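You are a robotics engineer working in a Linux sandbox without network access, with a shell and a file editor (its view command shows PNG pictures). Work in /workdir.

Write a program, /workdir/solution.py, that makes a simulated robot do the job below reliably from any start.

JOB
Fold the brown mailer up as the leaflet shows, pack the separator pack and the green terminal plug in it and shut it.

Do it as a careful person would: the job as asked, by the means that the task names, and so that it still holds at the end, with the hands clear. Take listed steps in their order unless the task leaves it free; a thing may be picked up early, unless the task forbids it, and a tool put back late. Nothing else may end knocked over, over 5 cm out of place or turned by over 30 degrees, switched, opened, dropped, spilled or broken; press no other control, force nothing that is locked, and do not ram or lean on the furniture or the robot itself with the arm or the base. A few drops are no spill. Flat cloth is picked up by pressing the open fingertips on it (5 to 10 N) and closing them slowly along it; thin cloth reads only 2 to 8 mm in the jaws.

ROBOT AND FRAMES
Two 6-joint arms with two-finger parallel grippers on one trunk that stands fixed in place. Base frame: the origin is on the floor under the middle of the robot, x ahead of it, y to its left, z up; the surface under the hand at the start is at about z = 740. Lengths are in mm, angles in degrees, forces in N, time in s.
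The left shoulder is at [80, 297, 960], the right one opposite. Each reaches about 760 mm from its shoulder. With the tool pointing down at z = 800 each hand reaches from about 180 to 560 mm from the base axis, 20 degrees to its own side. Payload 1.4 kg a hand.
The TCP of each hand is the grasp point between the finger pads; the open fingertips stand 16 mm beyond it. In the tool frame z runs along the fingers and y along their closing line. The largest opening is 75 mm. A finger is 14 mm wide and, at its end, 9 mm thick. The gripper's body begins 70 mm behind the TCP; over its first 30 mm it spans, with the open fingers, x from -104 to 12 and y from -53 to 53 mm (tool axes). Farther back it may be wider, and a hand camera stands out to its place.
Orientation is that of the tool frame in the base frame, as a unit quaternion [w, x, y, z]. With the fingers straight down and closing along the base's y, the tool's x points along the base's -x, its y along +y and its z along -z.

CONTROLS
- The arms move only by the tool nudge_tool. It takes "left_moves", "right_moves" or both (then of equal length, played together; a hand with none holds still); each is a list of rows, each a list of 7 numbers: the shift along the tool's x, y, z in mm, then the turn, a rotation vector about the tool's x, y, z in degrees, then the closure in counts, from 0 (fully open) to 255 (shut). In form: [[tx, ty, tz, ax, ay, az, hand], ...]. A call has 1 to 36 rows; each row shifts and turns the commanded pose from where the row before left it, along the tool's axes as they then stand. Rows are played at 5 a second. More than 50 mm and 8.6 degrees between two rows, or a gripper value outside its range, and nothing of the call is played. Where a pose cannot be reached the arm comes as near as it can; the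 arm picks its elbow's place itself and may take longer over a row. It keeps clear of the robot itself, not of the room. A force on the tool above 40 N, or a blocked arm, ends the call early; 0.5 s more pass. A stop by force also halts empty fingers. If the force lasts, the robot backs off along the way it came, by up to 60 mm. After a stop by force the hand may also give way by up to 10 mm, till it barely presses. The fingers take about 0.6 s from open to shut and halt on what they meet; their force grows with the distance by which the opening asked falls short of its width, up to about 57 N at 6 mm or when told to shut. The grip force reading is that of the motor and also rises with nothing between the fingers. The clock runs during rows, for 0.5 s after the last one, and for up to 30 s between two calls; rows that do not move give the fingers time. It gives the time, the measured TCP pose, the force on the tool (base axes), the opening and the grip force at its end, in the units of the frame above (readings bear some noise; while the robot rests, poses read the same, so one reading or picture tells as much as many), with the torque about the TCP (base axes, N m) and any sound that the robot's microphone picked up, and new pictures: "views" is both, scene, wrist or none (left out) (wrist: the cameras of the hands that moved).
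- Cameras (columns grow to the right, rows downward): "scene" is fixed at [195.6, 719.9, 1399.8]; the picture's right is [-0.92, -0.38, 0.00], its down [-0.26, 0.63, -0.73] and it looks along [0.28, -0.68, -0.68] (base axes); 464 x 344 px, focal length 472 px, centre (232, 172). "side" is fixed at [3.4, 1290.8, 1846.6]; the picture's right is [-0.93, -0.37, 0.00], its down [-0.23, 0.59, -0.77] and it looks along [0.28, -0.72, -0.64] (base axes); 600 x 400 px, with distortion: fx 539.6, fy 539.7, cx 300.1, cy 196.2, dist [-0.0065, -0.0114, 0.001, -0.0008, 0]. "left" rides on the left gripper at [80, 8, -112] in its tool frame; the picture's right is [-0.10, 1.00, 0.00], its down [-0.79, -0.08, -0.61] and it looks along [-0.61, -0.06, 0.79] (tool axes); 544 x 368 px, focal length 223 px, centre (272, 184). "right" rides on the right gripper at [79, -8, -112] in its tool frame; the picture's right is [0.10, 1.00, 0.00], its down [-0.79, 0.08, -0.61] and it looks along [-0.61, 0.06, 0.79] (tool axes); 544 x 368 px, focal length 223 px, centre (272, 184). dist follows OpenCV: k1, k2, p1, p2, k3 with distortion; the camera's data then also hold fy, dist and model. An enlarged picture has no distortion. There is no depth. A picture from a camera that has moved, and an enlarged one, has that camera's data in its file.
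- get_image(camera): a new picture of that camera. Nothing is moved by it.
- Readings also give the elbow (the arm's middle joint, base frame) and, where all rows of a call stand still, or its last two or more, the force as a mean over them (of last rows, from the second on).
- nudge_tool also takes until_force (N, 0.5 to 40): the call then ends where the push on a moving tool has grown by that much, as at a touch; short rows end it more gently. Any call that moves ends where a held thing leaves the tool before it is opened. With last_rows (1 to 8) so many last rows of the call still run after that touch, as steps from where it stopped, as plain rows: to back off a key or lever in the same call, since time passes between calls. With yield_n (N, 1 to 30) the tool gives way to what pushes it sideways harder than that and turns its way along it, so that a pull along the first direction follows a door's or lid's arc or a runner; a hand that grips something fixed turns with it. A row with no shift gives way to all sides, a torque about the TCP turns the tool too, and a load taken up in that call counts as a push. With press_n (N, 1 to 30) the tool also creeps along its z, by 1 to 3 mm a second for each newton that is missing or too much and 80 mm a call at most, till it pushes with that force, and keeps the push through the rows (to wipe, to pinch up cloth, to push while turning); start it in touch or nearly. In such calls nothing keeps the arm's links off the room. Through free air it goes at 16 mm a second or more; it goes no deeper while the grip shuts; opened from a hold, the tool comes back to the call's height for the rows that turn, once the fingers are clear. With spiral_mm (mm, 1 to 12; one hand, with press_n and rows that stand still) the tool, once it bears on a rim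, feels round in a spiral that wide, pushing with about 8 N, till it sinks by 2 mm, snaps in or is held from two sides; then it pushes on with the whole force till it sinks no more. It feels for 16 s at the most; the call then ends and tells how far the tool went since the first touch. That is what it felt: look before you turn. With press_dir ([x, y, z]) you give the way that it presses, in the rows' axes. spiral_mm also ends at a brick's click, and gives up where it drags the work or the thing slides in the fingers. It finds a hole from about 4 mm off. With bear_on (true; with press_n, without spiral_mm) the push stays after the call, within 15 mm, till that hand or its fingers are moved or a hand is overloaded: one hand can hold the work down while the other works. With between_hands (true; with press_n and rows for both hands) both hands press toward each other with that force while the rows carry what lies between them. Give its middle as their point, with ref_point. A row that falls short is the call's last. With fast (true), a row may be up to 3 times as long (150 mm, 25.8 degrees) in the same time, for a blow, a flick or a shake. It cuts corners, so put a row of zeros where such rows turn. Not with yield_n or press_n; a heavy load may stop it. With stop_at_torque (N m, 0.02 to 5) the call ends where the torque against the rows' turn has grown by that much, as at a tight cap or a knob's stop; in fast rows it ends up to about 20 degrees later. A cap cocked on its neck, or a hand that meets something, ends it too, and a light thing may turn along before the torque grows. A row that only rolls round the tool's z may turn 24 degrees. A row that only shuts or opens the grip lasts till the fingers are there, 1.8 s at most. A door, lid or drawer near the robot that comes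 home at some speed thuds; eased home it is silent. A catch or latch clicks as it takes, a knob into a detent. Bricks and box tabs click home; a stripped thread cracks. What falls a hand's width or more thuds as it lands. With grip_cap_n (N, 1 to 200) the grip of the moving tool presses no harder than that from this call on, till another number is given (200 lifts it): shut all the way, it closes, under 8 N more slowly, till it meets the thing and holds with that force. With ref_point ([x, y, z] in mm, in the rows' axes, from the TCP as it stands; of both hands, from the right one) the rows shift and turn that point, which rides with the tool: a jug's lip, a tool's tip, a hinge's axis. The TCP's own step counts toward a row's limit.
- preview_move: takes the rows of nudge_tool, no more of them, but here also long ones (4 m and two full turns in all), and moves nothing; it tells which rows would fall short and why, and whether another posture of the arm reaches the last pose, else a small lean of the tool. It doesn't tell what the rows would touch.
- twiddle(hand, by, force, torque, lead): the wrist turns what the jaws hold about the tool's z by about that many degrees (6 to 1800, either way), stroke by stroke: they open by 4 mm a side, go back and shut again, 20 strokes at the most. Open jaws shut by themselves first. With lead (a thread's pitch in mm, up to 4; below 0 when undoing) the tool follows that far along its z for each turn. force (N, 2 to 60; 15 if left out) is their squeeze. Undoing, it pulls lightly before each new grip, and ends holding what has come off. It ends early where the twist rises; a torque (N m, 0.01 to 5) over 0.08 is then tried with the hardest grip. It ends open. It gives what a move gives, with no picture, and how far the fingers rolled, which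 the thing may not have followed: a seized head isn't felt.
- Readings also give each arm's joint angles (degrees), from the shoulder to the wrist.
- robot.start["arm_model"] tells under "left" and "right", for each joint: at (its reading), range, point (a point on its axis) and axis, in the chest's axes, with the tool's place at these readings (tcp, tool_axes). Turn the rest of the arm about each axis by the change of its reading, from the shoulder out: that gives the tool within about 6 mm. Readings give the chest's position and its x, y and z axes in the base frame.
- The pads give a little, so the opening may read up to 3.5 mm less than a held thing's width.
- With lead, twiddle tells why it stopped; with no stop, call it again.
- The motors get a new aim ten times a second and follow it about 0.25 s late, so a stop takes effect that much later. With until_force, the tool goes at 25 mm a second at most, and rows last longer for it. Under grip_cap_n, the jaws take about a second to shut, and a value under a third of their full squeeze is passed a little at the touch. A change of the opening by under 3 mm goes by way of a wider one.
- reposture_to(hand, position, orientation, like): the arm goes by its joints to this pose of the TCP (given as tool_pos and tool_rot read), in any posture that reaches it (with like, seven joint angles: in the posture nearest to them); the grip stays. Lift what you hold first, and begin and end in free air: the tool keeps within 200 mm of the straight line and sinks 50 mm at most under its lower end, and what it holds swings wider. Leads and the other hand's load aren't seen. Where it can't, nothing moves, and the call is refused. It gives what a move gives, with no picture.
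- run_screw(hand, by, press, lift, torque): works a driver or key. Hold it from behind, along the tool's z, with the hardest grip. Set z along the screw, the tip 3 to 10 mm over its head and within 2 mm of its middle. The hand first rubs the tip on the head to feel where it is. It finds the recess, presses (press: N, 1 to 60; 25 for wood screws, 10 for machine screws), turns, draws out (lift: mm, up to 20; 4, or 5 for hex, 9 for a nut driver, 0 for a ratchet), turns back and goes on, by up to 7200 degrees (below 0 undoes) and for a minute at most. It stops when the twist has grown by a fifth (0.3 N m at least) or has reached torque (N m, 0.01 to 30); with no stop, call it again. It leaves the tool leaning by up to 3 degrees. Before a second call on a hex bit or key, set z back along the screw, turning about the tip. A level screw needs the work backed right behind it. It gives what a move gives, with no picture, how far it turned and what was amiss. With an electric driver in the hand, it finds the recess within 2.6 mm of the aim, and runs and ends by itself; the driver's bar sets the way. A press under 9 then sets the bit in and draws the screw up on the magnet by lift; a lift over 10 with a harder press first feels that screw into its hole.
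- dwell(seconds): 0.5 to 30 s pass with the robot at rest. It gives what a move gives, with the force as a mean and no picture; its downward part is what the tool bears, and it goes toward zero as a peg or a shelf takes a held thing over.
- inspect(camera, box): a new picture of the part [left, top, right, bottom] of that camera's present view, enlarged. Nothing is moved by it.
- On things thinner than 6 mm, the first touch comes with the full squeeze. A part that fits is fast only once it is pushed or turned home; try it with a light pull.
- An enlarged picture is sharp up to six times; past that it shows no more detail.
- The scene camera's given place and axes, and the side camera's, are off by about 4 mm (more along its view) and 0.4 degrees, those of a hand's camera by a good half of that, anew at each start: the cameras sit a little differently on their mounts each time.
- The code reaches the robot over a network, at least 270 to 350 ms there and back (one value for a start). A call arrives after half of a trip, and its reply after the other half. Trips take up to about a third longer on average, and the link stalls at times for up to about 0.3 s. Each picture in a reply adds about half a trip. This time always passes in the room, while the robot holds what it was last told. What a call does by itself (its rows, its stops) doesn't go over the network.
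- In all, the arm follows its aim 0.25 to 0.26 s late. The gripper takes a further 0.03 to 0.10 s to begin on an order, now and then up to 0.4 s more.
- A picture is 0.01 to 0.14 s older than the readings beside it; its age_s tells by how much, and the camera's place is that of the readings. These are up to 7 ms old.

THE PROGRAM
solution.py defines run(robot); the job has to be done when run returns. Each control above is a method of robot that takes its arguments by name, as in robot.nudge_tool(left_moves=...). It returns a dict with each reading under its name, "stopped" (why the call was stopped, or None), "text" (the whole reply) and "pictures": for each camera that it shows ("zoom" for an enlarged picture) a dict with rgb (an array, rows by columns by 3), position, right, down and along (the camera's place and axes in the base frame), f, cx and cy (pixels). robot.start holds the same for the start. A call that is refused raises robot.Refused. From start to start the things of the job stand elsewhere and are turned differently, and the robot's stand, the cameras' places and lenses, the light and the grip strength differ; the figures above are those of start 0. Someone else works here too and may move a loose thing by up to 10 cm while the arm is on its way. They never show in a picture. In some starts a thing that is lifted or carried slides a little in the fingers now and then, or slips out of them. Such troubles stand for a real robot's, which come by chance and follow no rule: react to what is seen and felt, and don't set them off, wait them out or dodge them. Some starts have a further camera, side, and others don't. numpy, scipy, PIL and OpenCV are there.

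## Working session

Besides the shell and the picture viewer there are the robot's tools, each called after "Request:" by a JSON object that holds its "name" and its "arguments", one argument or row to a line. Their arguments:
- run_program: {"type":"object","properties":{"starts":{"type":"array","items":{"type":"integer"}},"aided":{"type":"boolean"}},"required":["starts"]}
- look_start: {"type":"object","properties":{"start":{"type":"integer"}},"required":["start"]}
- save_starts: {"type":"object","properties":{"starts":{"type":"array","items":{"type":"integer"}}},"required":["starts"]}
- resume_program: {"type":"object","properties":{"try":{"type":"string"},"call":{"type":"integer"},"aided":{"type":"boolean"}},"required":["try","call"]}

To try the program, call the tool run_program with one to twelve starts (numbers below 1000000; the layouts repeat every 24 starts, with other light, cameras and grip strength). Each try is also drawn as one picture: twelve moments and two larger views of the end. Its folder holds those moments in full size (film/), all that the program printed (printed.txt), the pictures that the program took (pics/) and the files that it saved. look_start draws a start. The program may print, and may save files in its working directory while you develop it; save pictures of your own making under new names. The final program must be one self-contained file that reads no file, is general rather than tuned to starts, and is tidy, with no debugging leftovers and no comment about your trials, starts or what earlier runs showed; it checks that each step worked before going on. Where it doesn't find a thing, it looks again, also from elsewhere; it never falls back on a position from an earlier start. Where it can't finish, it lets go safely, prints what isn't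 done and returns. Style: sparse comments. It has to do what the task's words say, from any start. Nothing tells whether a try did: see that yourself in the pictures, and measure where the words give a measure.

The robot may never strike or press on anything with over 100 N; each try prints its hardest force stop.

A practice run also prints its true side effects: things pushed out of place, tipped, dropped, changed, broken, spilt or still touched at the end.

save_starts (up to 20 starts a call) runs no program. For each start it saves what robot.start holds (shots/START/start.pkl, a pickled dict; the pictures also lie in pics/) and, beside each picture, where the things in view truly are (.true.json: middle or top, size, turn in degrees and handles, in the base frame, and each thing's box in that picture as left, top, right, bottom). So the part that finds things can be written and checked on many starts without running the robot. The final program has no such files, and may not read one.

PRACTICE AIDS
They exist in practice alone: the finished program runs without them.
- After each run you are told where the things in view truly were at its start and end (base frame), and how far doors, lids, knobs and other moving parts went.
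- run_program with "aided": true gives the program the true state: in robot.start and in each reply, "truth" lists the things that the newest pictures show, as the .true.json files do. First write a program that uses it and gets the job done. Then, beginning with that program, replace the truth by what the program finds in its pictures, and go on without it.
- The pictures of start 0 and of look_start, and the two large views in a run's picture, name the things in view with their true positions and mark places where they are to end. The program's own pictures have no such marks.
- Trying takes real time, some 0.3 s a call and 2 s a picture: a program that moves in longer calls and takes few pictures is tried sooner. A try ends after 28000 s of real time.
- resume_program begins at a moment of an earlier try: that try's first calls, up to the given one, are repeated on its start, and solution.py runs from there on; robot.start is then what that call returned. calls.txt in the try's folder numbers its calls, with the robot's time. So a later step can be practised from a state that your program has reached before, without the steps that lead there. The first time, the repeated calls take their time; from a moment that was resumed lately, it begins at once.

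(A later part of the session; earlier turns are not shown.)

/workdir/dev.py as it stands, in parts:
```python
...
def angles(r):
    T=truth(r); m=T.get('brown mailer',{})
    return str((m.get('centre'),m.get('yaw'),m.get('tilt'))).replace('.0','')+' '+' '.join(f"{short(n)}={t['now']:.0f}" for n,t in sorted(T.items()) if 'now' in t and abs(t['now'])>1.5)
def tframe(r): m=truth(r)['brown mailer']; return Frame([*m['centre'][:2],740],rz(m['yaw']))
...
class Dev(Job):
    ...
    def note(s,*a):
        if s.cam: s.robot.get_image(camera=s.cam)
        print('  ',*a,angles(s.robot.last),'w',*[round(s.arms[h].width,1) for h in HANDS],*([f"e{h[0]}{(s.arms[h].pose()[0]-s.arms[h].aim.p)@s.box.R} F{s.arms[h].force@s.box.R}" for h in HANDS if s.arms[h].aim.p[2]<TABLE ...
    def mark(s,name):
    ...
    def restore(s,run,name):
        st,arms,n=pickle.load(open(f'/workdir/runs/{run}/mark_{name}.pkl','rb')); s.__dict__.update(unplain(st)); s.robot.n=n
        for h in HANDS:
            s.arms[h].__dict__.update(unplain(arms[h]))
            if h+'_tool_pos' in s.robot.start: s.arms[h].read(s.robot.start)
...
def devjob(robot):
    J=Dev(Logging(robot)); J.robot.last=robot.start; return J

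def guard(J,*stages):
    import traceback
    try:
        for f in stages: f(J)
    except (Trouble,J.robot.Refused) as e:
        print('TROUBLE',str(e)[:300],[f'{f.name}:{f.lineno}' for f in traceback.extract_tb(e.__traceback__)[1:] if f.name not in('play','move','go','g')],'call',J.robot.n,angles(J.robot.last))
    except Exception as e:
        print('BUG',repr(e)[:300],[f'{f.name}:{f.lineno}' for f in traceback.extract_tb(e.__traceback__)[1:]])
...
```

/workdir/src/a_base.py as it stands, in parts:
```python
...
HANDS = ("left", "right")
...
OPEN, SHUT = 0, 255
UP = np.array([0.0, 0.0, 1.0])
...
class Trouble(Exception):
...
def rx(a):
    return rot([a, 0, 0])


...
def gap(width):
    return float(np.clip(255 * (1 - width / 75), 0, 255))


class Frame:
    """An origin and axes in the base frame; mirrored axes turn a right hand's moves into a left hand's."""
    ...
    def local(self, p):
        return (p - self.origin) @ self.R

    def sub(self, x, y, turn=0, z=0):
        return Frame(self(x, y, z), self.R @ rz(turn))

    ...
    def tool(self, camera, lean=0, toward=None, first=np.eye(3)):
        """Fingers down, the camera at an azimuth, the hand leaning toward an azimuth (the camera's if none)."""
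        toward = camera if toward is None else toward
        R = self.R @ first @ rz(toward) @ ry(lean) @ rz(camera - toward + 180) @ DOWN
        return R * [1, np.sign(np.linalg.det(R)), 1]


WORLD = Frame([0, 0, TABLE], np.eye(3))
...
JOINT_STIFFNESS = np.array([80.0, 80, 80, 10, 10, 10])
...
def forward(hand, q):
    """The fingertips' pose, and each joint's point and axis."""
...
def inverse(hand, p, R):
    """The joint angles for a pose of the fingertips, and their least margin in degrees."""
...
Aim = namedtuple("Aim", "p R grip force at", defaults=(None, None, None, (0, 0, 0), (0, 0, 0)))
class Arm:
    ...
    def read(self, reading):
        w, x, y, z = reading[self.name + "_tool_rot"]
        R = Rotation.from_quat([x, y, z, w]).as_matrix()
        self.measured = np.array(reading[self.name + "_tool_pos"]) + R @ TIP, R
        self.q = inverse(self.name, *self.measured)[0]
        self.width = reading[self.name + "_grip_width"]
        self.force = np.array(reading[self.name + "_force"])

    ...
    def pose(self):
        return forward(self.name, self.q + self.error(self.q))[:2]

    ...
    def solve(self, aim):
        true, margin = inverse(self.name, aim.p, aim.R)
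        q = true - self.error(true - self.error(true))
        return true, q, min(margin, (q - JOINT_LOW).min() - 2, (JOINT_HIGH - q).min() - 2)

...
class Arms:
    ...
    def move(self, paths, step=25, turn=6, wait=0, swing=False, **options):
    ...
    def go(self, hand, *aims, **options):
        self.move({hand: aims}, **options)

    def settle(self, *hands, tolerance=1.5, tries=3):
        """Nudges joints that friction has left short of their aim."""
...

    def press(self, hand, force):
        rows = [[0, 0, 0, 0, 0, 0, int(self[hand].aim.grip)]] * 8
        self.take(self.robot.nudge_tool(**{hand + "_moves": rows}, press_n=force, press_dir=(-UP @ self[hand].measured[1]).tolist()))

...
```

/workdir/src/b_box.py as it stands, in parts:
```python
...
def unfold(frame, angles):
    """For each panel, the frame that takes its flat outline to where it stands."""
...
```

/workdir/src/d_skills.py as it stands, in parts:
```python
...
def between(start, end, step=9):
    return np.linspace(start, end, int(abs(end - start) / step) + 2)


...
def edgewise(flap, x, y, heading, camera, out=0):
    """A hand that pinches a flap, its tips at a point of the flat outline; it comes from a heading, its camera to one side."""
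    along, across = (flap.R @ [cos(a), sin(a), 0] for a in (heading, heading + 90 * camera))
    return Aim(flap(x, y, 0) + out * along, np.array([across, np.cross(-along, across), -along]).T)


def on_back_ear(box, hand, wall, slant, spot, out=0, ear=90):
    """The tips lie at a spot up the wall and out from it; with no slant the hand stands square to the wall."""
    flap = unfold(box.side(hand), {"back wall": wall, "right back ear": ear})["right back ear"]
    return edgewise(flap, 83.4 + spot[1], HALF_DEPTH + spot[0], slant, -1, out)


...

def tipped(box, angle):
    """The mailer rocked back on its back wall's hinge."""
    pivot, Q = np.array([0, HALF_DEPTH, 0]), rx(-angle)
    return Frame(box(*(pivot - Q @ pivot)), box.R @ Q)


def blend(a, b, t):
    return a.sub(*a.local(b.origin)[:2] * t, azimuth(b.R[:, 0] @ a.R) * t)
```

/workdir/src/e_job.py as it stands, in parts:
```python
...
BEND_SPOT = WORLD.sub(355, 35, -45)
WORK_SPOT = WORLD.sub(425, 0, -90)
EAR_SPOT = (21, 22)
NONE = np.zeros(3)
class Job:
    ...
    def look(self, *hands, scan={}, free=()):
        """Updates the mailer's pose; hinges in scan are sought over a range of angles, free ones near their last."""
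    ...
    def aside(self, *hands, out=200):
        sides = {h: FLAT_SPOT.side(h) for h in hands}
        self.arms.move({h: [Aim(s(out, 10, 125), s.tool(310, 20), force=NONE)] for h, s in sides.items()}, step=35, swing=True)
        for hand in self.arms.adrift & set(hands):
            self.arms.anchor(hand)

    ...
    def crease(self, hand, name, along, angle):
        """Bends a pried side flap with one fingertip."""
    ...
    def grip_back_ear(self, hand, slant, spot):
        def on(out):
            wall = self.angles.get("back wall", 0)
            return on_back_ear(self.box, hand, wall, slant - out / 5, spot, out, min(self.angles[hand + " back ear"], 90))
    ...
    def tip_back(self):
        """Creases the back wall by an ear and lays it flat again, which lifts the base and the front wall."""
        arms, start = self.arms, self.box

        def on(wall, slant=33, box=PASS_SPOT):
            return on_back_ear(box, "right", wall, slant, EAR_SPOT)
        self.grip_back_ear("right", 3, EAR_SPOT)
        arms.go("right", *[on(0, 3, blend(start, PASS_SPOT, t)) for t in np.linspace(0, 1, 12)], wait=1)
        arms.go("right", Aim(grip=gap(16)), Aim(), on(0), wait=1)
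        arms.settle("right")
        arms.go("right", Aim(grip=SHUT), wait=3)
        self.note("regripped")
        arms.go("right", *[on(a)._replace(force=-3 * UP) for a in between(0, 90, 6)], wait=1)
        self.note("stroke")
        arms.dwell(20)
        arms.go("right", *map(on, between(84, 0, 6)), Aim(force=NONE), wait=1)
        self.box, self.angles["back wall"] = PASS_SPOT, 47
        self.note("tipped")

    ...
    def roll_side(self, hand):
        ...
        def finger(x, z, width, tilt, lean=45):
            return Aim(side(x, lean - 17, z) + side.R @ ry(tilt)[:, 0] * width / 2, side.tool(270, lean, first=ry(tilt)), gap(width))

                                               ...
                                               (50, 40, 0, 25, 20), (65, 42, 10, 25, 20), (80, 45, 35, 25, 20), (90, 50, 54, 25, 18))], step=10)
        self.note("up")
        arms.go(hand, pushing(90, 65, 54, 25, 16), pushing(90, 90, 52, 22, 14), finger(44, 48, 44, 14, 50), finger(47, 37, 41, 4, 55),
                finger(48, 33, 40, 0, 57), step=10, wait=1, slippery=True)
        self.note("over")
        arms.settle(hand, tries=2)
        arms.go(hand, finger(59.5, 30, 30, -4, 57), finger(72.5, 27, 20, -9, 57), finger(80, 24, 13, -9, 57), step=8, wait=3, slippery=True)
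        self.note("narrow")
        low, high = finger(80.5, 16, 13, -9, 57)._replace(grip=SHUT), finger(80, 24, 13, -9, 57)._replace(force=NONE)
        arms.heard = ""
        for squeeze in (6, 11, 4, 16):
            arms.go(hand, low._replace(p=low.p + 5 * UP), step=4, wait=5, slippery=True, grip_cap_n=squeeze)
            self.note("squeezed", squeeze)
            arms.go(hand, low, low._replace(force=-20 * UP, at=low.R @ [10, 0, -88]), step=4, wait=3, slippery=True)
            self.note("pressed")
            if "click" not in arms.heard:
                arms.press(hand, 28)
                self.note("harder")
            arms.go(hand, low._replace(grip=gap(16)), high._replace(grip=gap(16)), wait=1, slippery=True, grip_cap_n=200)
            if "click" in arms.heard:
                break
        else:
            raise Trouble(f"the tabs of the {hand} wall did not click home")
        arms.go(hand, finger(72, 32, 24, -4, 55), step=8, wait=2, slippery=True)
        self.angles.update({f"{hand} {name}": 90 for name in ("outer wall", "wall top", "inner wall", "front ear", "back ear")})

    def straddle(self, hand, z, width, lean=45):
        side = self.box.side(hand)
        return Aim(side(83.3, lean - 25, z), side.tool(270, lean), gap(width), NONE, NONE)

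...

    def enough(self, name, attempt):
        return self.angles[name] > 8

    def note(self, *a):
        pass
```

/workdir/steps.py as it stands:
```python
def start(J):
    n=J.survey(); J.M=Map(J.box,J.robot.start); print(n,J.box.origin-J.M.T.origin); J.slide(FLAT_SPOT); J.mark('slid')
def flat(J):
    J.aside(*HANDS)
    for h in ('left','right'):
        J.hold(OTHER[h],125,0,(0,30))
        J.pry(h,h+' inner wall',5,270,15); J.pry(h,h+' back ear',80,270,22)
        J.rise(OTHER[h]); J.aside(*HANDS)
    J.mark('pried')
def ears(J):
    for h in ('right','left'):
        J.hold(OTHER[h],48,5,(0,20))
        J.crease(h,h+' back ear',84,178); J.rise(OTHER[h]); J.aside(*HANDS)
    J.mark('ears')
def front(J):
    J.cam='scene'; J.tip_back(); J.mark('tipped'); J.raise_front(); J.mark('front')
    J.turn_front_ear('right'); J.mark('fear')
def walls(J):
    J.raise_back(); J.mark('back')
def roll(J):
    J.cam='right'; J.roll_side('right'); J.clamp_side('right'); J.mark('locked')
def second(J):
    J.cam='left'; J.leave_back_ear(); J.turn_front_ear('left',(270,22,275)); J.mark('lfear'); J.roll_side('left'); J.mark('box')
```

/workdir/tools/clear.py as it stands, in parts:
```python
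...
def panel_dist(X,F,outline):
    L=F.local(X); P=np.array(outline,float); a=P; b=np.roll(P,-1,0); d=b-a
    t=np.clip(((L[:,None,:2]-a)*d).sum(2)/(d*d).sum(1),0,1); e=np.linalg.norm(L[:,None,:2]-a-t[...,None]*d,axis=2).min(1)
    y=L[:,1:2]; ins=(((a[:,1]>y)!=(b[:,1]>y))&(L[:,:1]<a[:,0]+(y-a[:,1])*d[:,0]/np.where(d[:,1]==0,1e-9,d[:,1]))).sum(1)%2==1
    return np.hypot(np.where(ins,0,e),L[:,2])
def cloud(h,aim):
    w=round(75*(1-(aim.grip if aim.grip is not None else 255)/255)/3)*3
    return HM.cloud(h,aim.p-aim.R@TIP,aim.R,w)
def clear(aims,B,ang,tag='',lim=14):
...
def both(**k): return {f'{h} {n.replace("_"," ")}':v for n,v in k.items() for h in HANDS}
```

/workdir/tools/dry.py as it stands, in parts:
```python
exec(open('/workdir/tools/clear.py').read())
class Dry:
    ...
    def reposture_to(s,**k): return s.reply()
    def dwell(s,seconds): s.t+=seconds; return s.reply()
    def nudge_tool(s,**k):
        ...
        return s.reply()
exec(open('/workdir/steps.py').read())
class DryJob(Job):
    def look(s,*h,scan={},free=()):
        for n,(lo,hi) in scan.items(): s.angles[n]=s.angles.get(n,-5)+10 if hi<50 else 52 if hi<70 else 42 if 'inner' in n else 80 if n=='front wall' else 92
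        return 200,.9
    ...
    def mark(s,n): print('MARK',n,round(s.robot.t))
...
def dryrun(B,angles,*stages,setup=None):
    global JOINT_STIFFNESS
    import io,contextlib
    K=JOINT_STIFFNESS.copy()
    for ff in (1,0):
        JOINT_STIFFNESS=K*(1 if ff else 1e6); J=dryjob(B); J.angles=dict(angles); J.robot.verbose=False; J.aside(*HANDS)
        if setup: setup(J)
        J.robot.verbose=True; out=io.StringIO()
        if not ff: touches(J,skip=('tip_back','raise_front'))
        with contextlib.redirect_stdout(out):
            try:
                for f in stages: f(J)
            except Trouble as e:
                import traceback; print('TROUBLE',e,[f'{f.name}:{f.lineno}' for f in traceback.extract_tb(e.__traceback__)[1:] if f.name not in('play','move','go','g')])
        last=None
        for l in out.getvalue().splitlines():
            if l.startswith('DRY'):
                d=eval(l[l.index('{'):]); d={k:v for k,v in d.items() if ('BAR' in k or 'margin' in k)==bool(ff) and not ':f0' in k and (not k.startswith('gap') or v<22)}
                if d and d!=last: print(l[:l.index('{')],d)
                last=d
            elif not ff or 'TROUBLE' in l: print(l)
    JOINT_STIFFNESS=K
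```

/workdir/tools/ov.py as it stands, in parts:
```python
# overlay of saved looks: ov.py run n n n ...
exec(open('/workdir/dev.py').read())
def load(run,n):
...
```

```bash
cd /workdir
python3 - <<'E'
s=open('src/e_job.py').read()
a=s.index("        low, high = finger(80.5"); b=s.index("        else:\n            raise Trouble(f\"the tabs")
s=s[:a]+'''        low, high = finger(81, 16, 13, -9, 57), finger(80, 24, 13, -9, 57)
        arms.heard = ""
        for attempt in range(6):
            pressed = low._replace(force=-(20 + attempt) * UP, at=low.R @ [10, 0, -88])
            arms.go(hand, low._replace(grip=SHUT), step=4, wait=4, slippery=True, grip_cap_n=6 + 2 * attempt)
            self.note("squeezed")
            arms.go(hand, pressed._replace(grip=SHUT), *[pressed._replace(grip=gap(w)) for w in (12, 12, 14, 14)], wait=1, slippery=True)
            self.note("pressed")
            arms.go(hand, low, high, slippery=True, grip_cap_n=200)
            if "click" in arms.heard:
                break
'''+s[b:]
s=s.replace('''    def enough(self''','''    def leave_side(self, hand):
        self.arms.go(hand, Aim(force=NONE), Aim(grip=gap(24)), wait=1, slippery=True)
        self.arms.go(hand, self.straddle(hand, 95, 24))

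    def clamp_lid(self, hand):
        """Pinches the lid from above, across the tuck's crease."""
        arms = self.arms
        arms.go(hand, on_lid(self.box, hand, self.angles, out=100)._replace(grip=gap(50)), swing=True, wait=2)
        self.look(*HANDS, free=["back wall", "lid", "tuck flap"])
        arms.go(hand, *[on_lid(self.box, hand, self.angles, out=out) for out in (70, 0)], step=15, wait=1)
        arms.settle(hand)
        arms.go(hand, Aim(grip=SHUT), wait=3)
        self.note("clamped")

    def leave_lid(self, hand):
        self.arms.go(hand, Aim(grip=gap(40), force=NONE), wait=2)
        self.arms.go(hand, on_lid(self.box, hand, self.angles, out=90))

    def fold_wing(self, hand, angle=142):
        arms, side = self.arms, self.box.side(hand)

        def behind(a, up=0, off=6):
            return Aim(unfold(side, {**self.angles, "right lid wing": a})["right lid wing"](77.8 + 39, 178 + up, -off))
        arms.go(hand, behind(0, 50, 26)._replace(R=side.tool(270, 25, 300), grip=SHUT), swing=True)
        arms.go(hand, behind(0, off=26), wait=1)
        arms.go(hand, *map(behind, between(0, angle)), wait=8)
        self.note("over")
        arms.go(hand, *map(behind, between(angle - 5, 55)), behind(45, off=20), wait=1)
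        self.watch_lid(hand)
        self.look(hand, scan={hand + " lid wing": (0, 120)}, free=["lid"])

    def watch_lid(self, hand):
        side = self.box.side(hand)
        self.arms.go(hand, Aim(side(170, -50, 190), side.tool(300, 45), OPEN, NONE), step=35, swing=True, wait=2)

    def bend_tuck(self):
        """Turns the mailer by its lid, then creases the tuck and draws the lid half down by it."""
        arms, start = self.arms, self.box
        arms.go("right", *[on_lid(blend(start, SHUT_SPOT, t), "right", self.angles) for t in np.linspace(0, 1, 8)], wait=1)
        self.box = SHUT_SPOT
        arms.go("right", Aim(grip=gap(24)), wait=2)
        self.watch_lid("left")
        self.look("left", free=["back wall", "lid", "tuck flap"])

        def on(lid, tuck, out=0):
            return on_lid(self.box, "right", {**self.angles, "lid": lid, "tuck flap": tuck}, out, "tuck flap", (35, 240))
        lid = self.angles["lid"]
        arms.go("right", on(lid, 0), wait=1)
        arms.settle("right")
        arms.go("right", Aim(grip=SHUT), wait=3)
        arms.go("right", *[on(lid, a)._replace(force=-6 * UP) for a in between(0, 92, 6)], wait=3)
        self.note("turned")
        arms.go("right", *[on(a, 92 - a)._replace(force=-3 * UP) for a in between(lid, 50, 6)], wait=1)
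        self.angles.update({"lid": 50, "tuck flap": 42})
        self.note("lowered")
        self.look("left", free=["back wall", "lid", "tuck flap"])
        arms.go("left", palm(self.box, self.angles, 50, 60), swing=True)
        arms.go("left", *[palm(self.box, self.angles, 50, off) for off in (15, 6)], palm(self.box, self.angles, 50, 0, 10), wait=2)
        self.note("palm")
        arms.go("right", Aim(grip=gap(30), force=NONE), wait=2)
        arms.go("right", on(50, 42, 70))
        self.note("free")

    def shut(self):
        arms = self.arms

        def tip(lid, tuck, off=0):
            return on_tuck(self.box, self.angles, lid, tuck, off)
        arms.go("right", tip(50, 45, 45)._replace(grip=SHUT), swing=True, wait=2)
        self.look("right", free=["back wall", "lid", "tuck flap", "front wall"])
        lid, tuck = self.angles["lid"], self.angles["tuck flap"]
        arms.go("right", tip(lid, tuck, 8), wait=1)
        arms.settle("right")
        for a, b in ((lid, 65), (52, 85), (55, 100), (57, 108), (63, 108), (68, 106)):
            arms.move({"right": [tip(a, b)], "left": [palm(self.box, self.angles, a, 0, 10)]}, step=6, wait=1)
            arms.insist("right")
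            self.note(a, b)
        arms.go("right", tip(68, 106, 25), tip(60, 100, 60))
        self.note("let go")
        arms.go("left", *[palm(self.box, self.angles, a, 0, 14) for a in between(68, 98, 5)], wait=2)
        self.note("home")
        arms.dwell(20)
        arms.go("left", palm(self.box, self.angles, 94, 5), palm(self.box, self.angles, 94, 70), wait=2)
        self.note("released")
        arms.dwell(20)
        self.note("later")

    def enough(self''')
s=s.replace("WORK_SPOT = ","SHUT_SPOT = WORLD.sub(385, 20, -50)\nWORK_SPOT = ")
open('src/e_job.py','w').write(s)
s=open('src/d_skills.py').read()
s=s.replace('''def tipped(''','''def on_lid(box, hand, angles, out=0, panel="lid", spot=(40, 203)):
    return edgewise(unfold(box.side(hand), angles)[panel], *spot, 45, -1, out)


def palm(box, angles, lid, off=0, press=0):
    """Two fingertips on the lid's back, one near its hinge: the lid takes the hand's tilt."""
    flap = unfold(box, {**angles, "lid": lid})["lid"]
    R = Frame(flap.origin, flap.R @ rx(180)).tool(180, 20)
    return Aim(flap(0, 113.5 + 30, -off - 2.5), R, gap(38), -press * UP, flap.R @ [0, -10, 0])


def on_tuck(box, angles, lid, tuck, off=0):
    """The shut fingers' tip against the tuck's outer face."""
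    flap = unfold(box, {**angles, "lid": lid, "tuck flap": tuck})["tuck flap"]
    return Aim(flap(0, 218 + 38, -off - 3), box.tool(0, (lid + tuck - 60) / 2, 270))


def tipped(''')
open('src/d_skills.py','w').write(s)
s=open('src/a_base.py').read()
a=s.index("    def press(self"); b=s.index("    def dwell(")
s=s[:a]+'''    def insist(self, hand, most=9, tolerance=1.5):
        """Pushes harder, up to a force, where a load holds the hand off its aim."""
        arm = self[hand]
        for _ in range(3):
            short = arm.aim.p - arm.pose()[0]
            if np.linalg.norm(short) < tolerance:
                break
            points, axes = forward(hand, arm.q)[2:]
            J = np.cross(axes, arm.aim.p - points)
            force = arm.aim.force + np.linalg.solve(J.T / JOINT_STIFFNESS @ J / 1000, short)
            self.go(hand, Aim(force=force * min(1, most / np.linalg.norm(force))), wait=1, check=False)

'''+s[b:]
open('src/a_base.py','w').write(s)
s=open('steps.py').read()
s+='''def wings(J):
    J.cam='scene'
    for h in HANDS: J.leave_side(h)
    for h in HANDS: J.watch_lid(h)
    J.clamp_lid('left'); J.fold_wing('right'); J.leave_lid('left'); J.watch_lid('left'); J.mark('wing')
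    J.clamp_lid('right'); J.fold_wing('left'); J.mark('wings')
def tuck(J):
    J.cam='scene'; J.bend_tuck(); J.mark('tuck')
def shut(J):
    J.cam='scene'; J.shut(); J.mark('shut')
'''
open('steps.py','w').write(s)
E
cat > /tmp/t.py <<'E'
exec(open('/workdir/tools/dry.py').read())
def setup(J): J.arms.move({h:[J.straddle(h,30,20)] for h in HANDS},swing=True)
dryrun(WORLD.sub(428,0,-90),{**both(back_ear=90,front_ear=90,inner_wall=90,outer_wall=90,wall_top=90),'back wall':86,'front wall':87,'lid':0},wings,tuck,shut,setup=setup)
E
python3 /tmp/t.py
```

```text
TROUBLE the right hand cannot reach [478.  -1. 890.] ['tuck:31', 'bend_tuck:319', 'commands:222']
DRY ['wings:28', 'clamp_lid:292']  {'l:f1+-tf': 0}
DRY ['wings:28', 'fold_wing:305']  {'l:f1+-tf': 0, 'r:f1+-rlw': 1}
DRY ['wings:28', 'fold_wing:306']  {'l:f1+-tf': 0, 'r:f2+-tf': 0}
DRY ['wings:28', 'fold_wing:308']  {'l:f1+-tf': 0, 'r:f2+-tf': 2}
DRY ['fold_wing:309', 'watch_lid:314']  {'l:f1+-tf': 0}
MARK wing 58
DRY ['wings:29', 'fold_wing:305']  {'l:f1--llw': 1}
DRY ['wings:29', 'fold_wing:306']  {'l:f2--tf': 0}
DRY ['wings:29', 'fold_wing:308']  {'l:f2--tf': 2}
MARK wings 89
TROUBLE the right hand cannot reach [478.  -1. 890.] ['tuck:31', 'bend_tuck:319', 'commands:222']
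```

```bash
cd /workdir; cat > /tmp/s2.py <<'E'
exec(open('/workdir/tools/clear.py').read())
import itertools
A={**both(back_ear=90,front_ear=90,inner_wall=90,outer_wall=90,wall_top=90,lid_wing=82),'back wall':86,'front wall':87,'lid':0}
res=[]
for x,y,yaw,hd in itertools.product((370,400,430),(-60,-20,20,60),(-105,-90,-75,-60,-45,-30,-15,0),(15,30,45,60,90)):
    B=WORLD.sub(x,y,yaw); m=[]
    for l,t in ((0,0),(0,30),(0,60),(0,92),(50,42)):
        a=edgewise(unfold(B,{**A,'lid':l,'tuck flap':t})['tuck flap'],35,240,hd,-1); m.append(inverse('right',a.p,a.R)[1])
    ml=min(inverse('left',*palm(B,A,l)[:2])[1] for l in (45,98)); mr=min(inverse('right',*on_tuck(B,A,l,t)[:2])[1] for l,t in((50,42),(68,108)))
    res.append((round(min(min(m),ml,mr)),x,y,yaw,hd,np.round(m).astype(int).tolist(),round(ml),round(mr)))
res.sort(reverse=True)
for r in res[:14]: print(r)
for hd in (15,30,45,60,90): print([r for r in res if r[4]==hd][0])
for yaw in (-90,-75,-60): print([r for r in res if r[3]==yaw][0])
B=WORLD.sub(428,0,-90); side=B.side('right'); LH=cKDTree(cloud('left',on_lid(B,'left',A)._replace(grip=255))[0])
for att in ((270,25,300),(270,35,290),(270,35,270),(270,45,280),(290,35,290),(300,35,300),(310,30,310),(255,35,280)):
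    out={}
    for a in (0,45,90,120,142):
        Fs=unfold(side,{**A,'right lid wing':a}); aim=Aim(Fs['right lid wing'](116.8,178,-6),side.tool(*att),255); X,L=cloud('right',aim)
        near=np.linalg.norm(X-aim.p,axis=1)<200; Y=X[near][::2]
        d={'m':inverse('right',aim.p,aim.R)[1],'L':LH.query(X[::3])[0].min(),**{short(n):panel_dist(Y,Fs[n],PANELS[n].outline).min() for n in('lid','tuck flap')}}
        z=Fs['right lid wing'].local(Y); on=(z[:,0]<129)&(z[:,1]<212.5-.349*(z[:,0]-77.8))&(z[:,0]>78); d[f'pen{a}']=z[on,2].max()
        for k,v in d.items(): out[k]=min(out.get(k,999),v)
    print(att,{k:round(v) for k,v in out.items()})
E
python3 /tmp/s2.py
```

```text
(-17, 400, -60, -15, 90, [-8, -10, -6, 0, -13], 46, -17)
(-21, 370, -20, -15, 90, [-17, -3, 2, -3, -21], 47, -8)
(-21, 370, -60, -15, 90, [-2, -8, -4, -6, -21], 49, -14)
(-23, 430, -60, -15, 90, [-23, -12, -8, 5, -6], 41, -19)
(-23, 370, 20, -60, 30, [-23, 15, 18, 4, -19], 6, 28)
(-25, 370, 20, 0, 90, [-25, -14, -10, 7, -3], 37, -22)
(-26, 370, 60, -75, 60, [-17, 52, 45, -3, -24], -26, 36)
(-26, 370, 60, -75, 15, [15, 19, 22, 3, -20], -26, 36)
(-27, 400, -20, -15, 90, [-27, -6, -1, 2, -13], 46, -11)
(-27, 370, 60, -75, 30, [29, 36, 41, -2, -27], -26, 36)
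(-27, 370, -20, -60, 30, [-27, 4, 6, 3, -19], 7, 19)
(-29, 400, -60, -30, 90, [-17, 5, 9, -6, -29], 41, 3)
(-29, 370, 60, -75, 45, [17, 49, 42, -5, -29], -26, 36)
(-30, 370, 20, -60, 45, [-24, 26, 27, -3, -30], 6, 28)
(-26, 370, 60, -75, 15, [15, 19, 22, 3, -20], -26, 36)
(-23, 370, 20, -60, 30, [-23, 15, 18, 4, -19], 6, 28)
(-29, 370, 60, -75, 45, [17, 49, 42, -5, -29], -26, 36)
(-26, 370, 60, -75, 60, [-17, 52, 45, -3, -24], -26, 36)
(-17, 400, -60, -15, 90, [-8, -10, -6, 0, -13], 46, -17)
(-52, 370, 60, -90, 90, [-52, 28, 42, 17, 12], -52, 27)
(-26, 370, 60, -75, 60, [-17, 52, 45, -3, -24], -26, 36)
(-23, 370, 20, -60, 30, [-23, 15, 18, 4, -19], 6, 28)
(270, 25, 300) {'m': 52, 'L': 52, 'l': 12, 'tf': 0, 'pen0': 13, 'pen45': 7, 'pen90': -2, 'pen120': 0, 'pen142': 2}
(270, 35, 290) {'m': 65, 'L': 51, 'l': 22, 'tf': 12, 'pen0': 21, 'pen45': 11, 'pen90': -2, 'pen120': -1, 'pen142': -1}
(270, 35, 270) {'m': 61, 'L': 26, 'l': 24, 'tf': 13, 'pen0': 25, 'pen45': 16, 'pen90': 1, 'pen120': 1, 'pen142': 1}
(270, 45, 280) {'m': 54, 'L': 44, 'l': 25, 'tf': 30, 'pen0': 167, 'pen45': 14, 'pen90': -1, 'pen120': -1, 'pen142': -1}
(290, 35, 290) {'m': 66, 'L': 22, 'l': 22, 'tf': 12, 'pen0': 26, 'pen45': 8, 'pen90': 2, 'pen120': 1, 'pen142': 0}
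(300, 35, 300) {'m': 66, 'L': 24, 'l': 21, 'tf': 11, 'pen0': 24, 'pen45': 5, 'pen90': 2, 'pen120': 1, 'pen142': -1}
(310, 30, 310) {'m': 59, 'L': 20, 'l': 18, 'tf': 5, 'pen0': 16, 'pen45': 3, 'pen90': 3, 'pen120': 2, 'pen142': 0}
(255, 35, 280) {'m': 64, 'L': 60, 'l': 23, 'tf': 14, 'pen0': 20, 'pen45': 12, 'pen90': 0, 'pen120': -2, 'pen142': -1}
```

```bash
cd /workdir; cat > /tmp/s2.py <<'E'
exec(open('/workdir/tools/clear.py').read())
import itertools
A={**both(back_ear=90,front_ear=90,inner_wall=90,outer_wall=90,wall_top=90,lid_wing=82),'back wall':86,'front wall':87,'lid':0}
res=[]
for x,y,yaw in itertools.product((340,370,400,430),(-40,0,40,80),(-75,-60,-45,-30,-15,0)):
    B=WORLD.sub(x,y,yaw)
    ml=min(inverse('left',*palm(B,A,l)[:2])[1] for l in (45,98)); mr=min(inverse('right',*on_tuck(B,A,l,t)[:2])[1] for l,t in((15,45),(50,45),(68,108)))
    if min(ml,mr)<8: continue
    for h,hd,c in itertools.product(HANDS,(0,15,30,45,60,75,90,105,120),(-1,1)):
        m=[]
        for l,t in ((0,0),(0,40),(-8,92),(45,35)):
            a=edgewise(unfold(B.side(h),{**A,'lid':l,'tuck flap':t})['tuck flap'],25,240,hd,c); m.append(inverse(h,a.p,a.R)[1])
        res.append((round(min(min(m),ml,mr)),x,y,yaw,h,hd,c,np.round(m).astype(int).tolist(),round(ml),round(mr)))
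res.sort(reverse=True)
for r in res[:14]: print(r)
res.sort(key=lambda r:-min(r[7][:3]))
for r in res[:8]: print(r)
E
python3 /tmp/s2.py
```

```text
(12, 340, -40, -60, 'left', 60, -1, [47, 59, 22, 14], 20, 12)
(12, 340, -40, -60, 'left', 45, -1, [61, 45, 15, 25], 20, 12)
(10, 340, 0, -45, 'left', 60, -1, [52, 51, 10, 10], 36, 10)
(10, 340, 0, -45, 'left', 45, -1, [49, 42, 23, 13], 36, 10)
(10, 340, -40, -60, 'left', 75, -1, [23, 44, 10, 12], 20, 12)
(9, 400, -40, -45, 'left', 60, -1, [48, 53, 14, 11], 35, 9)
(9, 400, -40, -45, 'left', 45, -1, [65, 57, 27, 19], 35, 9)
(9, 400, -40, -45, 'left', 30, -1, [47, 40, 10, 19], 35, 9)
(9, 370, 0, -30, 'left', 30, -1, [32, 34, 13, 15], 38, 9)
(9, 370, -40, -30, 'left', 30, -1, [37, 43, 21, 13], 40, 9)
(9, 370, -40, -45, 'left', 60, -1, [50, 51, 11, 10], 36, 9)
(9, 370, -40, -45, 'left', 45, -1, [59, 53, 25, 15], 36, 9)
(9, 340, 0, -30, 'left', 30, -1, [27, 32, 15, 11], 39, 9)
(9, 340, 0, -60, 'left', 75, -1, [26, 49, 12, 12], 18, 9)
(9, 400, -40, -45, 'left', 45, -1, [65, 57, 27, 19], 35, 9)
(9, 370, -40, -45, 'left', 45, -1, [59, 53, 25, 15], 36, 9)
(9, 340, 0, -60, 'left', 60, -1, [47, 54, 25, 14], 18, 9)
(10, 340, 0, -45, 'left', 45, -1, [49, 42, 23, 13], 36, 10)
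(12, 340, -40, -60, 'left', 60, -1, [47, 59, 22, 14], 20, 12)
(9, 370, -40, -30, 'left', 30, -1, [37, 43, 21, 13], 40, 9)
(12, 340, -40, -60, 'left', 45, -1, [61, 45, 15, 25], 20, 12)
(9, 340, 0, -30, 'left', 30, -1, [27, 32, 15, 11], 39, 9)
```

```bash
cd /workdir; python3 - <<'E'
s=open('src/e_job.py').read()
a=s.index("    def fold_wing("); b=s.index("    def enough(")
s=s[:a]+'''    def fold_wing(self, hand, angle=148):
        arms, side = self.arms, self.box.side(hand)

        def behind(a, up=0, off=6):
            t = min(a / 100, 1)
            wing = unfold(side, {**self.angles, "right lid wing": a})["right lid wing"]
            return Aim(wing(77.8 + 39, 178 + up, -off), side.tool(270, 22 + 13 * t, 345 - 55 * t), SHUT)
        arms.go(hand, behind(0, 50, 20), swing=True)
        arms.go(hand, behind(0, off=20), wait=1)
        arms.go(hand, *map(behind, between(0, angle)), wait=8)
        self.note("over")
        arms.go(hand, *map(behind, between(angle - 5, 60)), behind(50, off=20), wait=1)
        self.watch_lid(hand)
        self.look(hand, scan={hand + " lid wing": (0, 120)}, free=["lid"])

    def watch_lid(self, hand):
        side = self.box.side(hand)
        self.arms.go(hand, Aim(side(170, -50, 190), side.tool(300, 45), OPEN, NONE), step=35, swing=True, wait=2)

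    def bend_tuck(self):
        """Turns the mailer by its lid, then creases the tuck and draws the lid half down by it."""
        arms, start = self.arms, self.box
        arms.go("left", *[on_lid(blend(start, SHUT_SPOT, t), "left", self.angles) for t in np.linspace(0, 1, 8)], wait=1)
        self.box = SHUT_SPOT
        arms.go("left", Aim(grip=gap(24)), wait=2)
        self.watch_lid("right")
        self.look("right", free=["back wall", "lid", "tuck flap"])

        def on(lid, tuck, out=0):
            return on_lid(self.box, "left", posed(self.angles, lid, tuck), out, "tuck flap", (25, 240))
        lid = self.angles["lid"] + self.angles["back wall"] - 90
        arms.go("left", on(lid, 0), wait=1)
        arms.settle("left")
        arms.go("left", Aim(grip=SHUT), wait=3)
        self.aside("right", out=300)
        arms.go("left", *[on(lid, a)._replace(force=-6 * UP) for a in between(0, 92, 6)], wait=3)
        self.note("turned")
        arms.go("left", *[on(a, 88 - 1.08 * a)._replace(force=-3 * UP) for a in between(lid, 48, 6)], wait=3)
        self.note("lowered")
        arms.go("left", *[on(a, 45) for a in between(40, 20, 6)], Aim(grip=gap(30)), wait=2)
        arms.go("left", on(20, 45, 80))
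        self.angles = posed(self.angles, 20, 45)
        self.watch_lid("left")
        self.note("free")

    def shut(self):
        arms = self.arms

        def tip(lid, tuck, off=0):
            return on_tuck(self.box, posed(self.angles, lid, tuck), off)

        def flat(lid, off=0, press=0):
            return palm(self.box, posed(self.angles, lid), off, press)
        self.look("left", scan={"lid": (0, 50), "tuck flap": (20, 70)}, free=["back wall", "front wall"])
        lid, tuck = self.angles["lid"] + self.angles["back wall"] - 90, self.angles["tuck flap"]
        arms.go("right", tip(lid, tuck, 40), swing=True)
        arms.go("right", tip(lid, tuck, 6), wait=1)
        arms.settle("right")
        arms.go("right", *[tip(a, tuck + 8) for a in between(lid, 48, 5)], step=8, wait=1)
        arms.insist("right", 5)
        self.angles = posed(self.angles, 48, tuck + 8)
        self.note("down")
        arms.go("left", flat(48, 70), swing=True, wait=2)
        self.look("left", free=["back wall", "lid", "tuck flap"])
        arms.go("left", flat(48, 15), flat(48, 6), flat(48, 0, 10), wait=2)
        self.note("palm")
        for a, b in ((49, 70), (50, 88), (51, 101), (53, 109), (60, 109), (66, 108)):
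            arms.move({"right": [tip(a, b)._replace(force=None)], "left": [flat(a, 0, 10)]}, step=6, wait=1)
            arms.insist("right")
            self.note(a, b)
        arms.go("right", tip(66, 108, 25), tip(55, 100, 60))
        self.note("let go")
        arms.go("left", *[flat(a, 0, 14) for a in between(66, 96, 5)], wait=2)
        self.note("home")
        arms.dwell(20)
        arms.go("left", flat(92, 5), flat(92, 70), wait=2)
        self.note("released")
        arms.dwell(20)
        self.note("later")

'''+s[b:]
s=s.replace("SHUT_SPOT = WORLD.sub(385, 20, -50)","SHUT_SPOT = WORLD.sub(400, -30, -45)")
open('src/e_job.py','w').write(s)
s=open('src/d_skills.py').read()
a=s.index("def palm("); b=s.index("def tipped(")
s=s[:a]+'''def posed(angles, lid, tuck=0):
    """The angles with the lid at a tilt from upright, whatever the back wall's."""
    return {**angles, "lid": lid + 90 - angles["back wall"], "tuck flap": tuck}


def palm(box, angles, off=0, press=0):
    """Two fingertips on the lid's back, one near its hinge: the lid takes the hand's tilt."""
    flap = unfold(box, angles)["lid"]
    R = Frame(flap.origin, flap.R @ rx(180)).tool(180, 20)
    return Aim(flap(0, 113.5 + 30, -off - 2.5), R, gap(38), -press * UP, flap.R @ [0, -10, 0])


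def on_tuck(box, angles, off=0):
    """The shut fingers' tip on the tuck's outer face; it rolls from its front edge to its back edge."""
    flap = unfold(box, angles)["tuck flap"]
    facing = angles["back wall"] + angles["lid"] + angles["tuck flap"] - 180
    R = box.tool(270, max(facing - 10, 0) * 0.76)
    edge = 5 if facing > 0 else -6
    return Aim(flap(0, 218 + 39 - edge, -off - CARD / 2) + edge * R[:, 0], R, SHUT)


'''+s[b:]
open('src/d_skills.py','w').write(s)
s=open('steps.py').read()
s=s.replace("""J.clamp_lid('left'); J.fold_wing('right'); J.leave_lid('left'); J.watch_lid('left'); J.mark('wing')
    J.clamp_lid('right'); J.fold_wing('left')""","""J.clamp_lid('right'); J.fold_wing('left'); J.leave_lid('right'); J.watch_lid('right'); J.mark('wing')
    J.clamp_lid('left'); J.fold_wing('right')""")
open('steps.py','w').write(s)
s=open('tools/dry.py').read()
s=s.replace("        for n,(lo,hi) in scan.items(): s.angles[n]","        if 'tuck flap' in scan: return 200,.9\n        for n,(lo,hi) in scan.items(): s.angles[n]").replace("skip=('tip_back','raise_front')","skip=('tip_back','raise_front','bend_tuck','shut')")
open('tools/dry.py','w').write(s)
E
sed -i "s/'lid':0}/'lid':0,'tuck flap':0}/" /tmp/t.py; python3 /tmp/t.py
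```

```text
DRY ['tuck:31', 'bend_tuck:336']  {'lBAR': 112}
TROUBLE the right hand cannot reach [438. -99. 950.] ['shut:33', 'shut:354', 'commands:222']
MARK wing 59
DRY ['wings:29', 'clamp_lid:292']  {'l:f1+-tf': 0}
MARK wings 91
MARK tuck 130
TROUBLE the right hand cannot reach [438. -99. 950.] ['shut:33', 'shut:354', 'commands:222']
```

```bash
cd /workdir; python3 - <<'E'
s=open('src/d_skills.py').read()
s=s.replace('''    R = box.tool(270, max(facing - 10, 0) * 0.76)
    edge = 5 if facing > 0 else -6''','''    R = box.tool(270, 18 + max(facing - 25, 0) * 0.62)
    edge = 5 if facing > 18 else -6''')
open('src/d_skills.py','w').write(s)
s=open('src/e_job.py').read()
s=s.replace("tip(lid, tuck, 40)","tip(lid, tuck, 28)").replace("SHUT_SPOT = WORLD.sub(400, -30, -45)","SHUT_SPOT = WORLD.sub(425, -20, -45)")
open('src/e_job.py','w').write(s)
E
sed -n 334,340p src/e_job.py; python3 /tmp/t.py
```

```text
        arms.go("left", *[on(lid, a)._replace(force=-6 * UP) for a in between(0, 92, 6)], wait=3)
        self.note("turned")
        arms.go("left", *[on(a, 88 - 1.08 * a)._replace(force=-3 * UP) for a in between(lid, 48, 6)], wait=3)
        self.note("lowered")
        arms.go("left", *[on(a, 45) for a in between(40, 20, 6)], Aim(grip=gap(30)), wait=2)
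        arms.go("left", on(20, 45, 80))
        self.angles = posed(self.angles, 20, 45)
DRY ['tuck:31', 'bend_tuck:336']  {'lBAR': 131}
TROUBLE the left hand cannot reach [459.  21. 882.] ['shut:33', 'shut:361', 'commands:222']
MARK wing 59
DRY ['wings:29', 'clamp_lid:292']  {'l:f1+-tf': 0}
MARK wings 91
MARK tuck 130
TROUBLE the left hand cannot reach [459.  21. 882.] ['shut:33', 'shut:361', 'commands:222']
```

```bash
cd /workdir; python3 - <<'E'
s=open('src/e_job.py').read()
a=s.index('''        arms.go("left", *[on(a, 88 - 1.08'''); b=s.index('''        self.watch_lid("left")
        self.note("free")''')
s=s[:a]+'''        arms.go("left", *[on(lid, a) for a in between(86, 47, 6)], Aim(grip=gap(30)), wait=2)
        arms.go("left", on(lid, 47, 70))
        self.angles = posed(self.angles, lid, 47)
'''+s[b:]
s=s.replace("WORLD.sub(425, -20, -45)","WORLD.sub(400, -10, -45)").replace("flat(48, 70), swing","flat(48, 35), swing").replace("flat(92, 70)","flat(88, 60)")
s=s.replace('''*[tip(a, tuck + 8) for a in between(lid, 48, 5)]''','''*[tip(a, tuck + 8)._replace(force=(a / 30 - 4) * UP) for a in between(lid, 48, 5)]''')
s=s.replace('''scan={"lid": (0, 50), "tuck flap": (20, 70)}, free=["back wall", "front wall"]''','''scan={"tuck flap": (20, 70)}, free=["back wall", "lid", "front wall"]''')
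open('src/e_job.py','w').write(s)
E
python3 /tmp/t.py
```

```text
TROUBLE the right hand cannot reach [462.  -2. 960.] ['shut:33', 'shut:352', 'commands:222']
MARK wing 59
DRY ['wings:29', 'clamp_lid:292']  {'l:f1+-tf': 0}
MARK wings 91
MARK tuck 127
TROUBLE the right hand cannot reach [462.  -2. 960.] ['shut:33', 'shut:352', 'commands:222']
```

```bash
cd /workdir; python3 - <<'E'
s=open('src/e_job.py').read()
s=s.replace('''blend(start, SHUT_SPOT, t), "left", self.angles) for t in np.linspace(0, 1, 8)], wait=1)
        self.box = SHUT_SPOT''','''blend(start, TUCK_SPOT, t), "left", self.angles) for t in np.linspace(0, 1, 8)], wait=1)
        self.box = TUCK_SPOT''')
s=s.replace('''between(86, 47, 6)], Aim(grip=gap(30)), wait=2)
''','''between(86, 47, 6)], wait=1)
        self.box = SHUT_SPOT
        arms.go("left", on(lid, 47), Aim(), Aim(grip=gap(30)), step=12, wait=2)
''')
s=s.replace("SHUT_SPOT = WORLD.sub(400, -10, -45)","TUCK_SPOT = WORLD.sub(405, -15, -45)\nSHUT_SPOT = WORLD.sub(365, -45, -45)")
open('src/e_job.py','w').write(s)
s=open('src/d_skills.py').read()
s=s.replace("18 + max(facing - 25, 0) * 0.62","22 + max(facing - 28, 0) * 0.58").replace("facing > 18","facing > 22")
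open('src/d_skills.py','w').write(s)
E
python3 /tmp/t.py
```

```text
MARK wing 59
DRY ['wings:29', 'clamp_lid:293']  {'l:f1+-tf': 0}
MARK wings 91
MARK tuck 130
DRY ['shut:33', 'shut:362']  {'gap body-body': 1, 'gap f2--body': 1, 'gap j5-j5': 1}
MARK shut 213
```

```bash
cd /workdir; python3 - <<'E'
s=open('src/e_job.py').read()
s=s.replace('''        self.watch_lid("left")
        self.note("free")''','''        side = self.box.side("left")
        arms.go("left", Aim(side(130, 0, 200)), Aim(side(150, 60, 130), side.tool(0, 35), OPEN), swing=True, wait=2)
        self.note("free")''')
open('src/e_job.py','w').write(s)
E
python3 /tmp/t.py
cat > solution.py <<'E'
exec(open('/workdir/dev.py').read())
def ease(J):
    J.arms.go('left', on_back_ear(WORK_SPOT,'left',87,48,(22,24),ear=88)._replace(force=-8*UP), wait=2)
    J.look("right", free=["back wall", "lid", "right back ear", "front wall", "right front ear"]); J.mark('eased')
def run(robot):
    J=devjob(robot); J.restore('053_start22','back')
    guard(J,ease,roll,second,wings,tuck,shut)
E
python3 - <<'E'
s=open('/workdir/dev.py').read()
s=s.replace("""' '.join(f"{short(n)}={t['now']:.0f}" for n,t in sorted(T.items()) if 'now' in t and abs(t['now'])>1.5)""","""' '.join(f"{short(n)}={t['now']:.0f}" for n,t in sorted(T.items()) if 'now' in t and abs(t['now'])>1.5 and not(n.split()[-1] in('ear','wall','top') and n!='back wall' and n!='front wall' and abs(t['now']-90)<3.5))""",1)
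s=s.replace("if s.arms[h].aim.p[2]<TABLE+100]","if s.arms[h].aim.p[2]<TABLE+100 or s.arms[h].aim.grip>100]")
open('/workdir/dev.py','w').write(s)
E
```

```text
MARK wing 59
DRY ['wings:29', 'clamp_lid:293']  {'l:f1+-tf': 0}
MARK wings 91
MARK tuck 129
MARK shut 211
```

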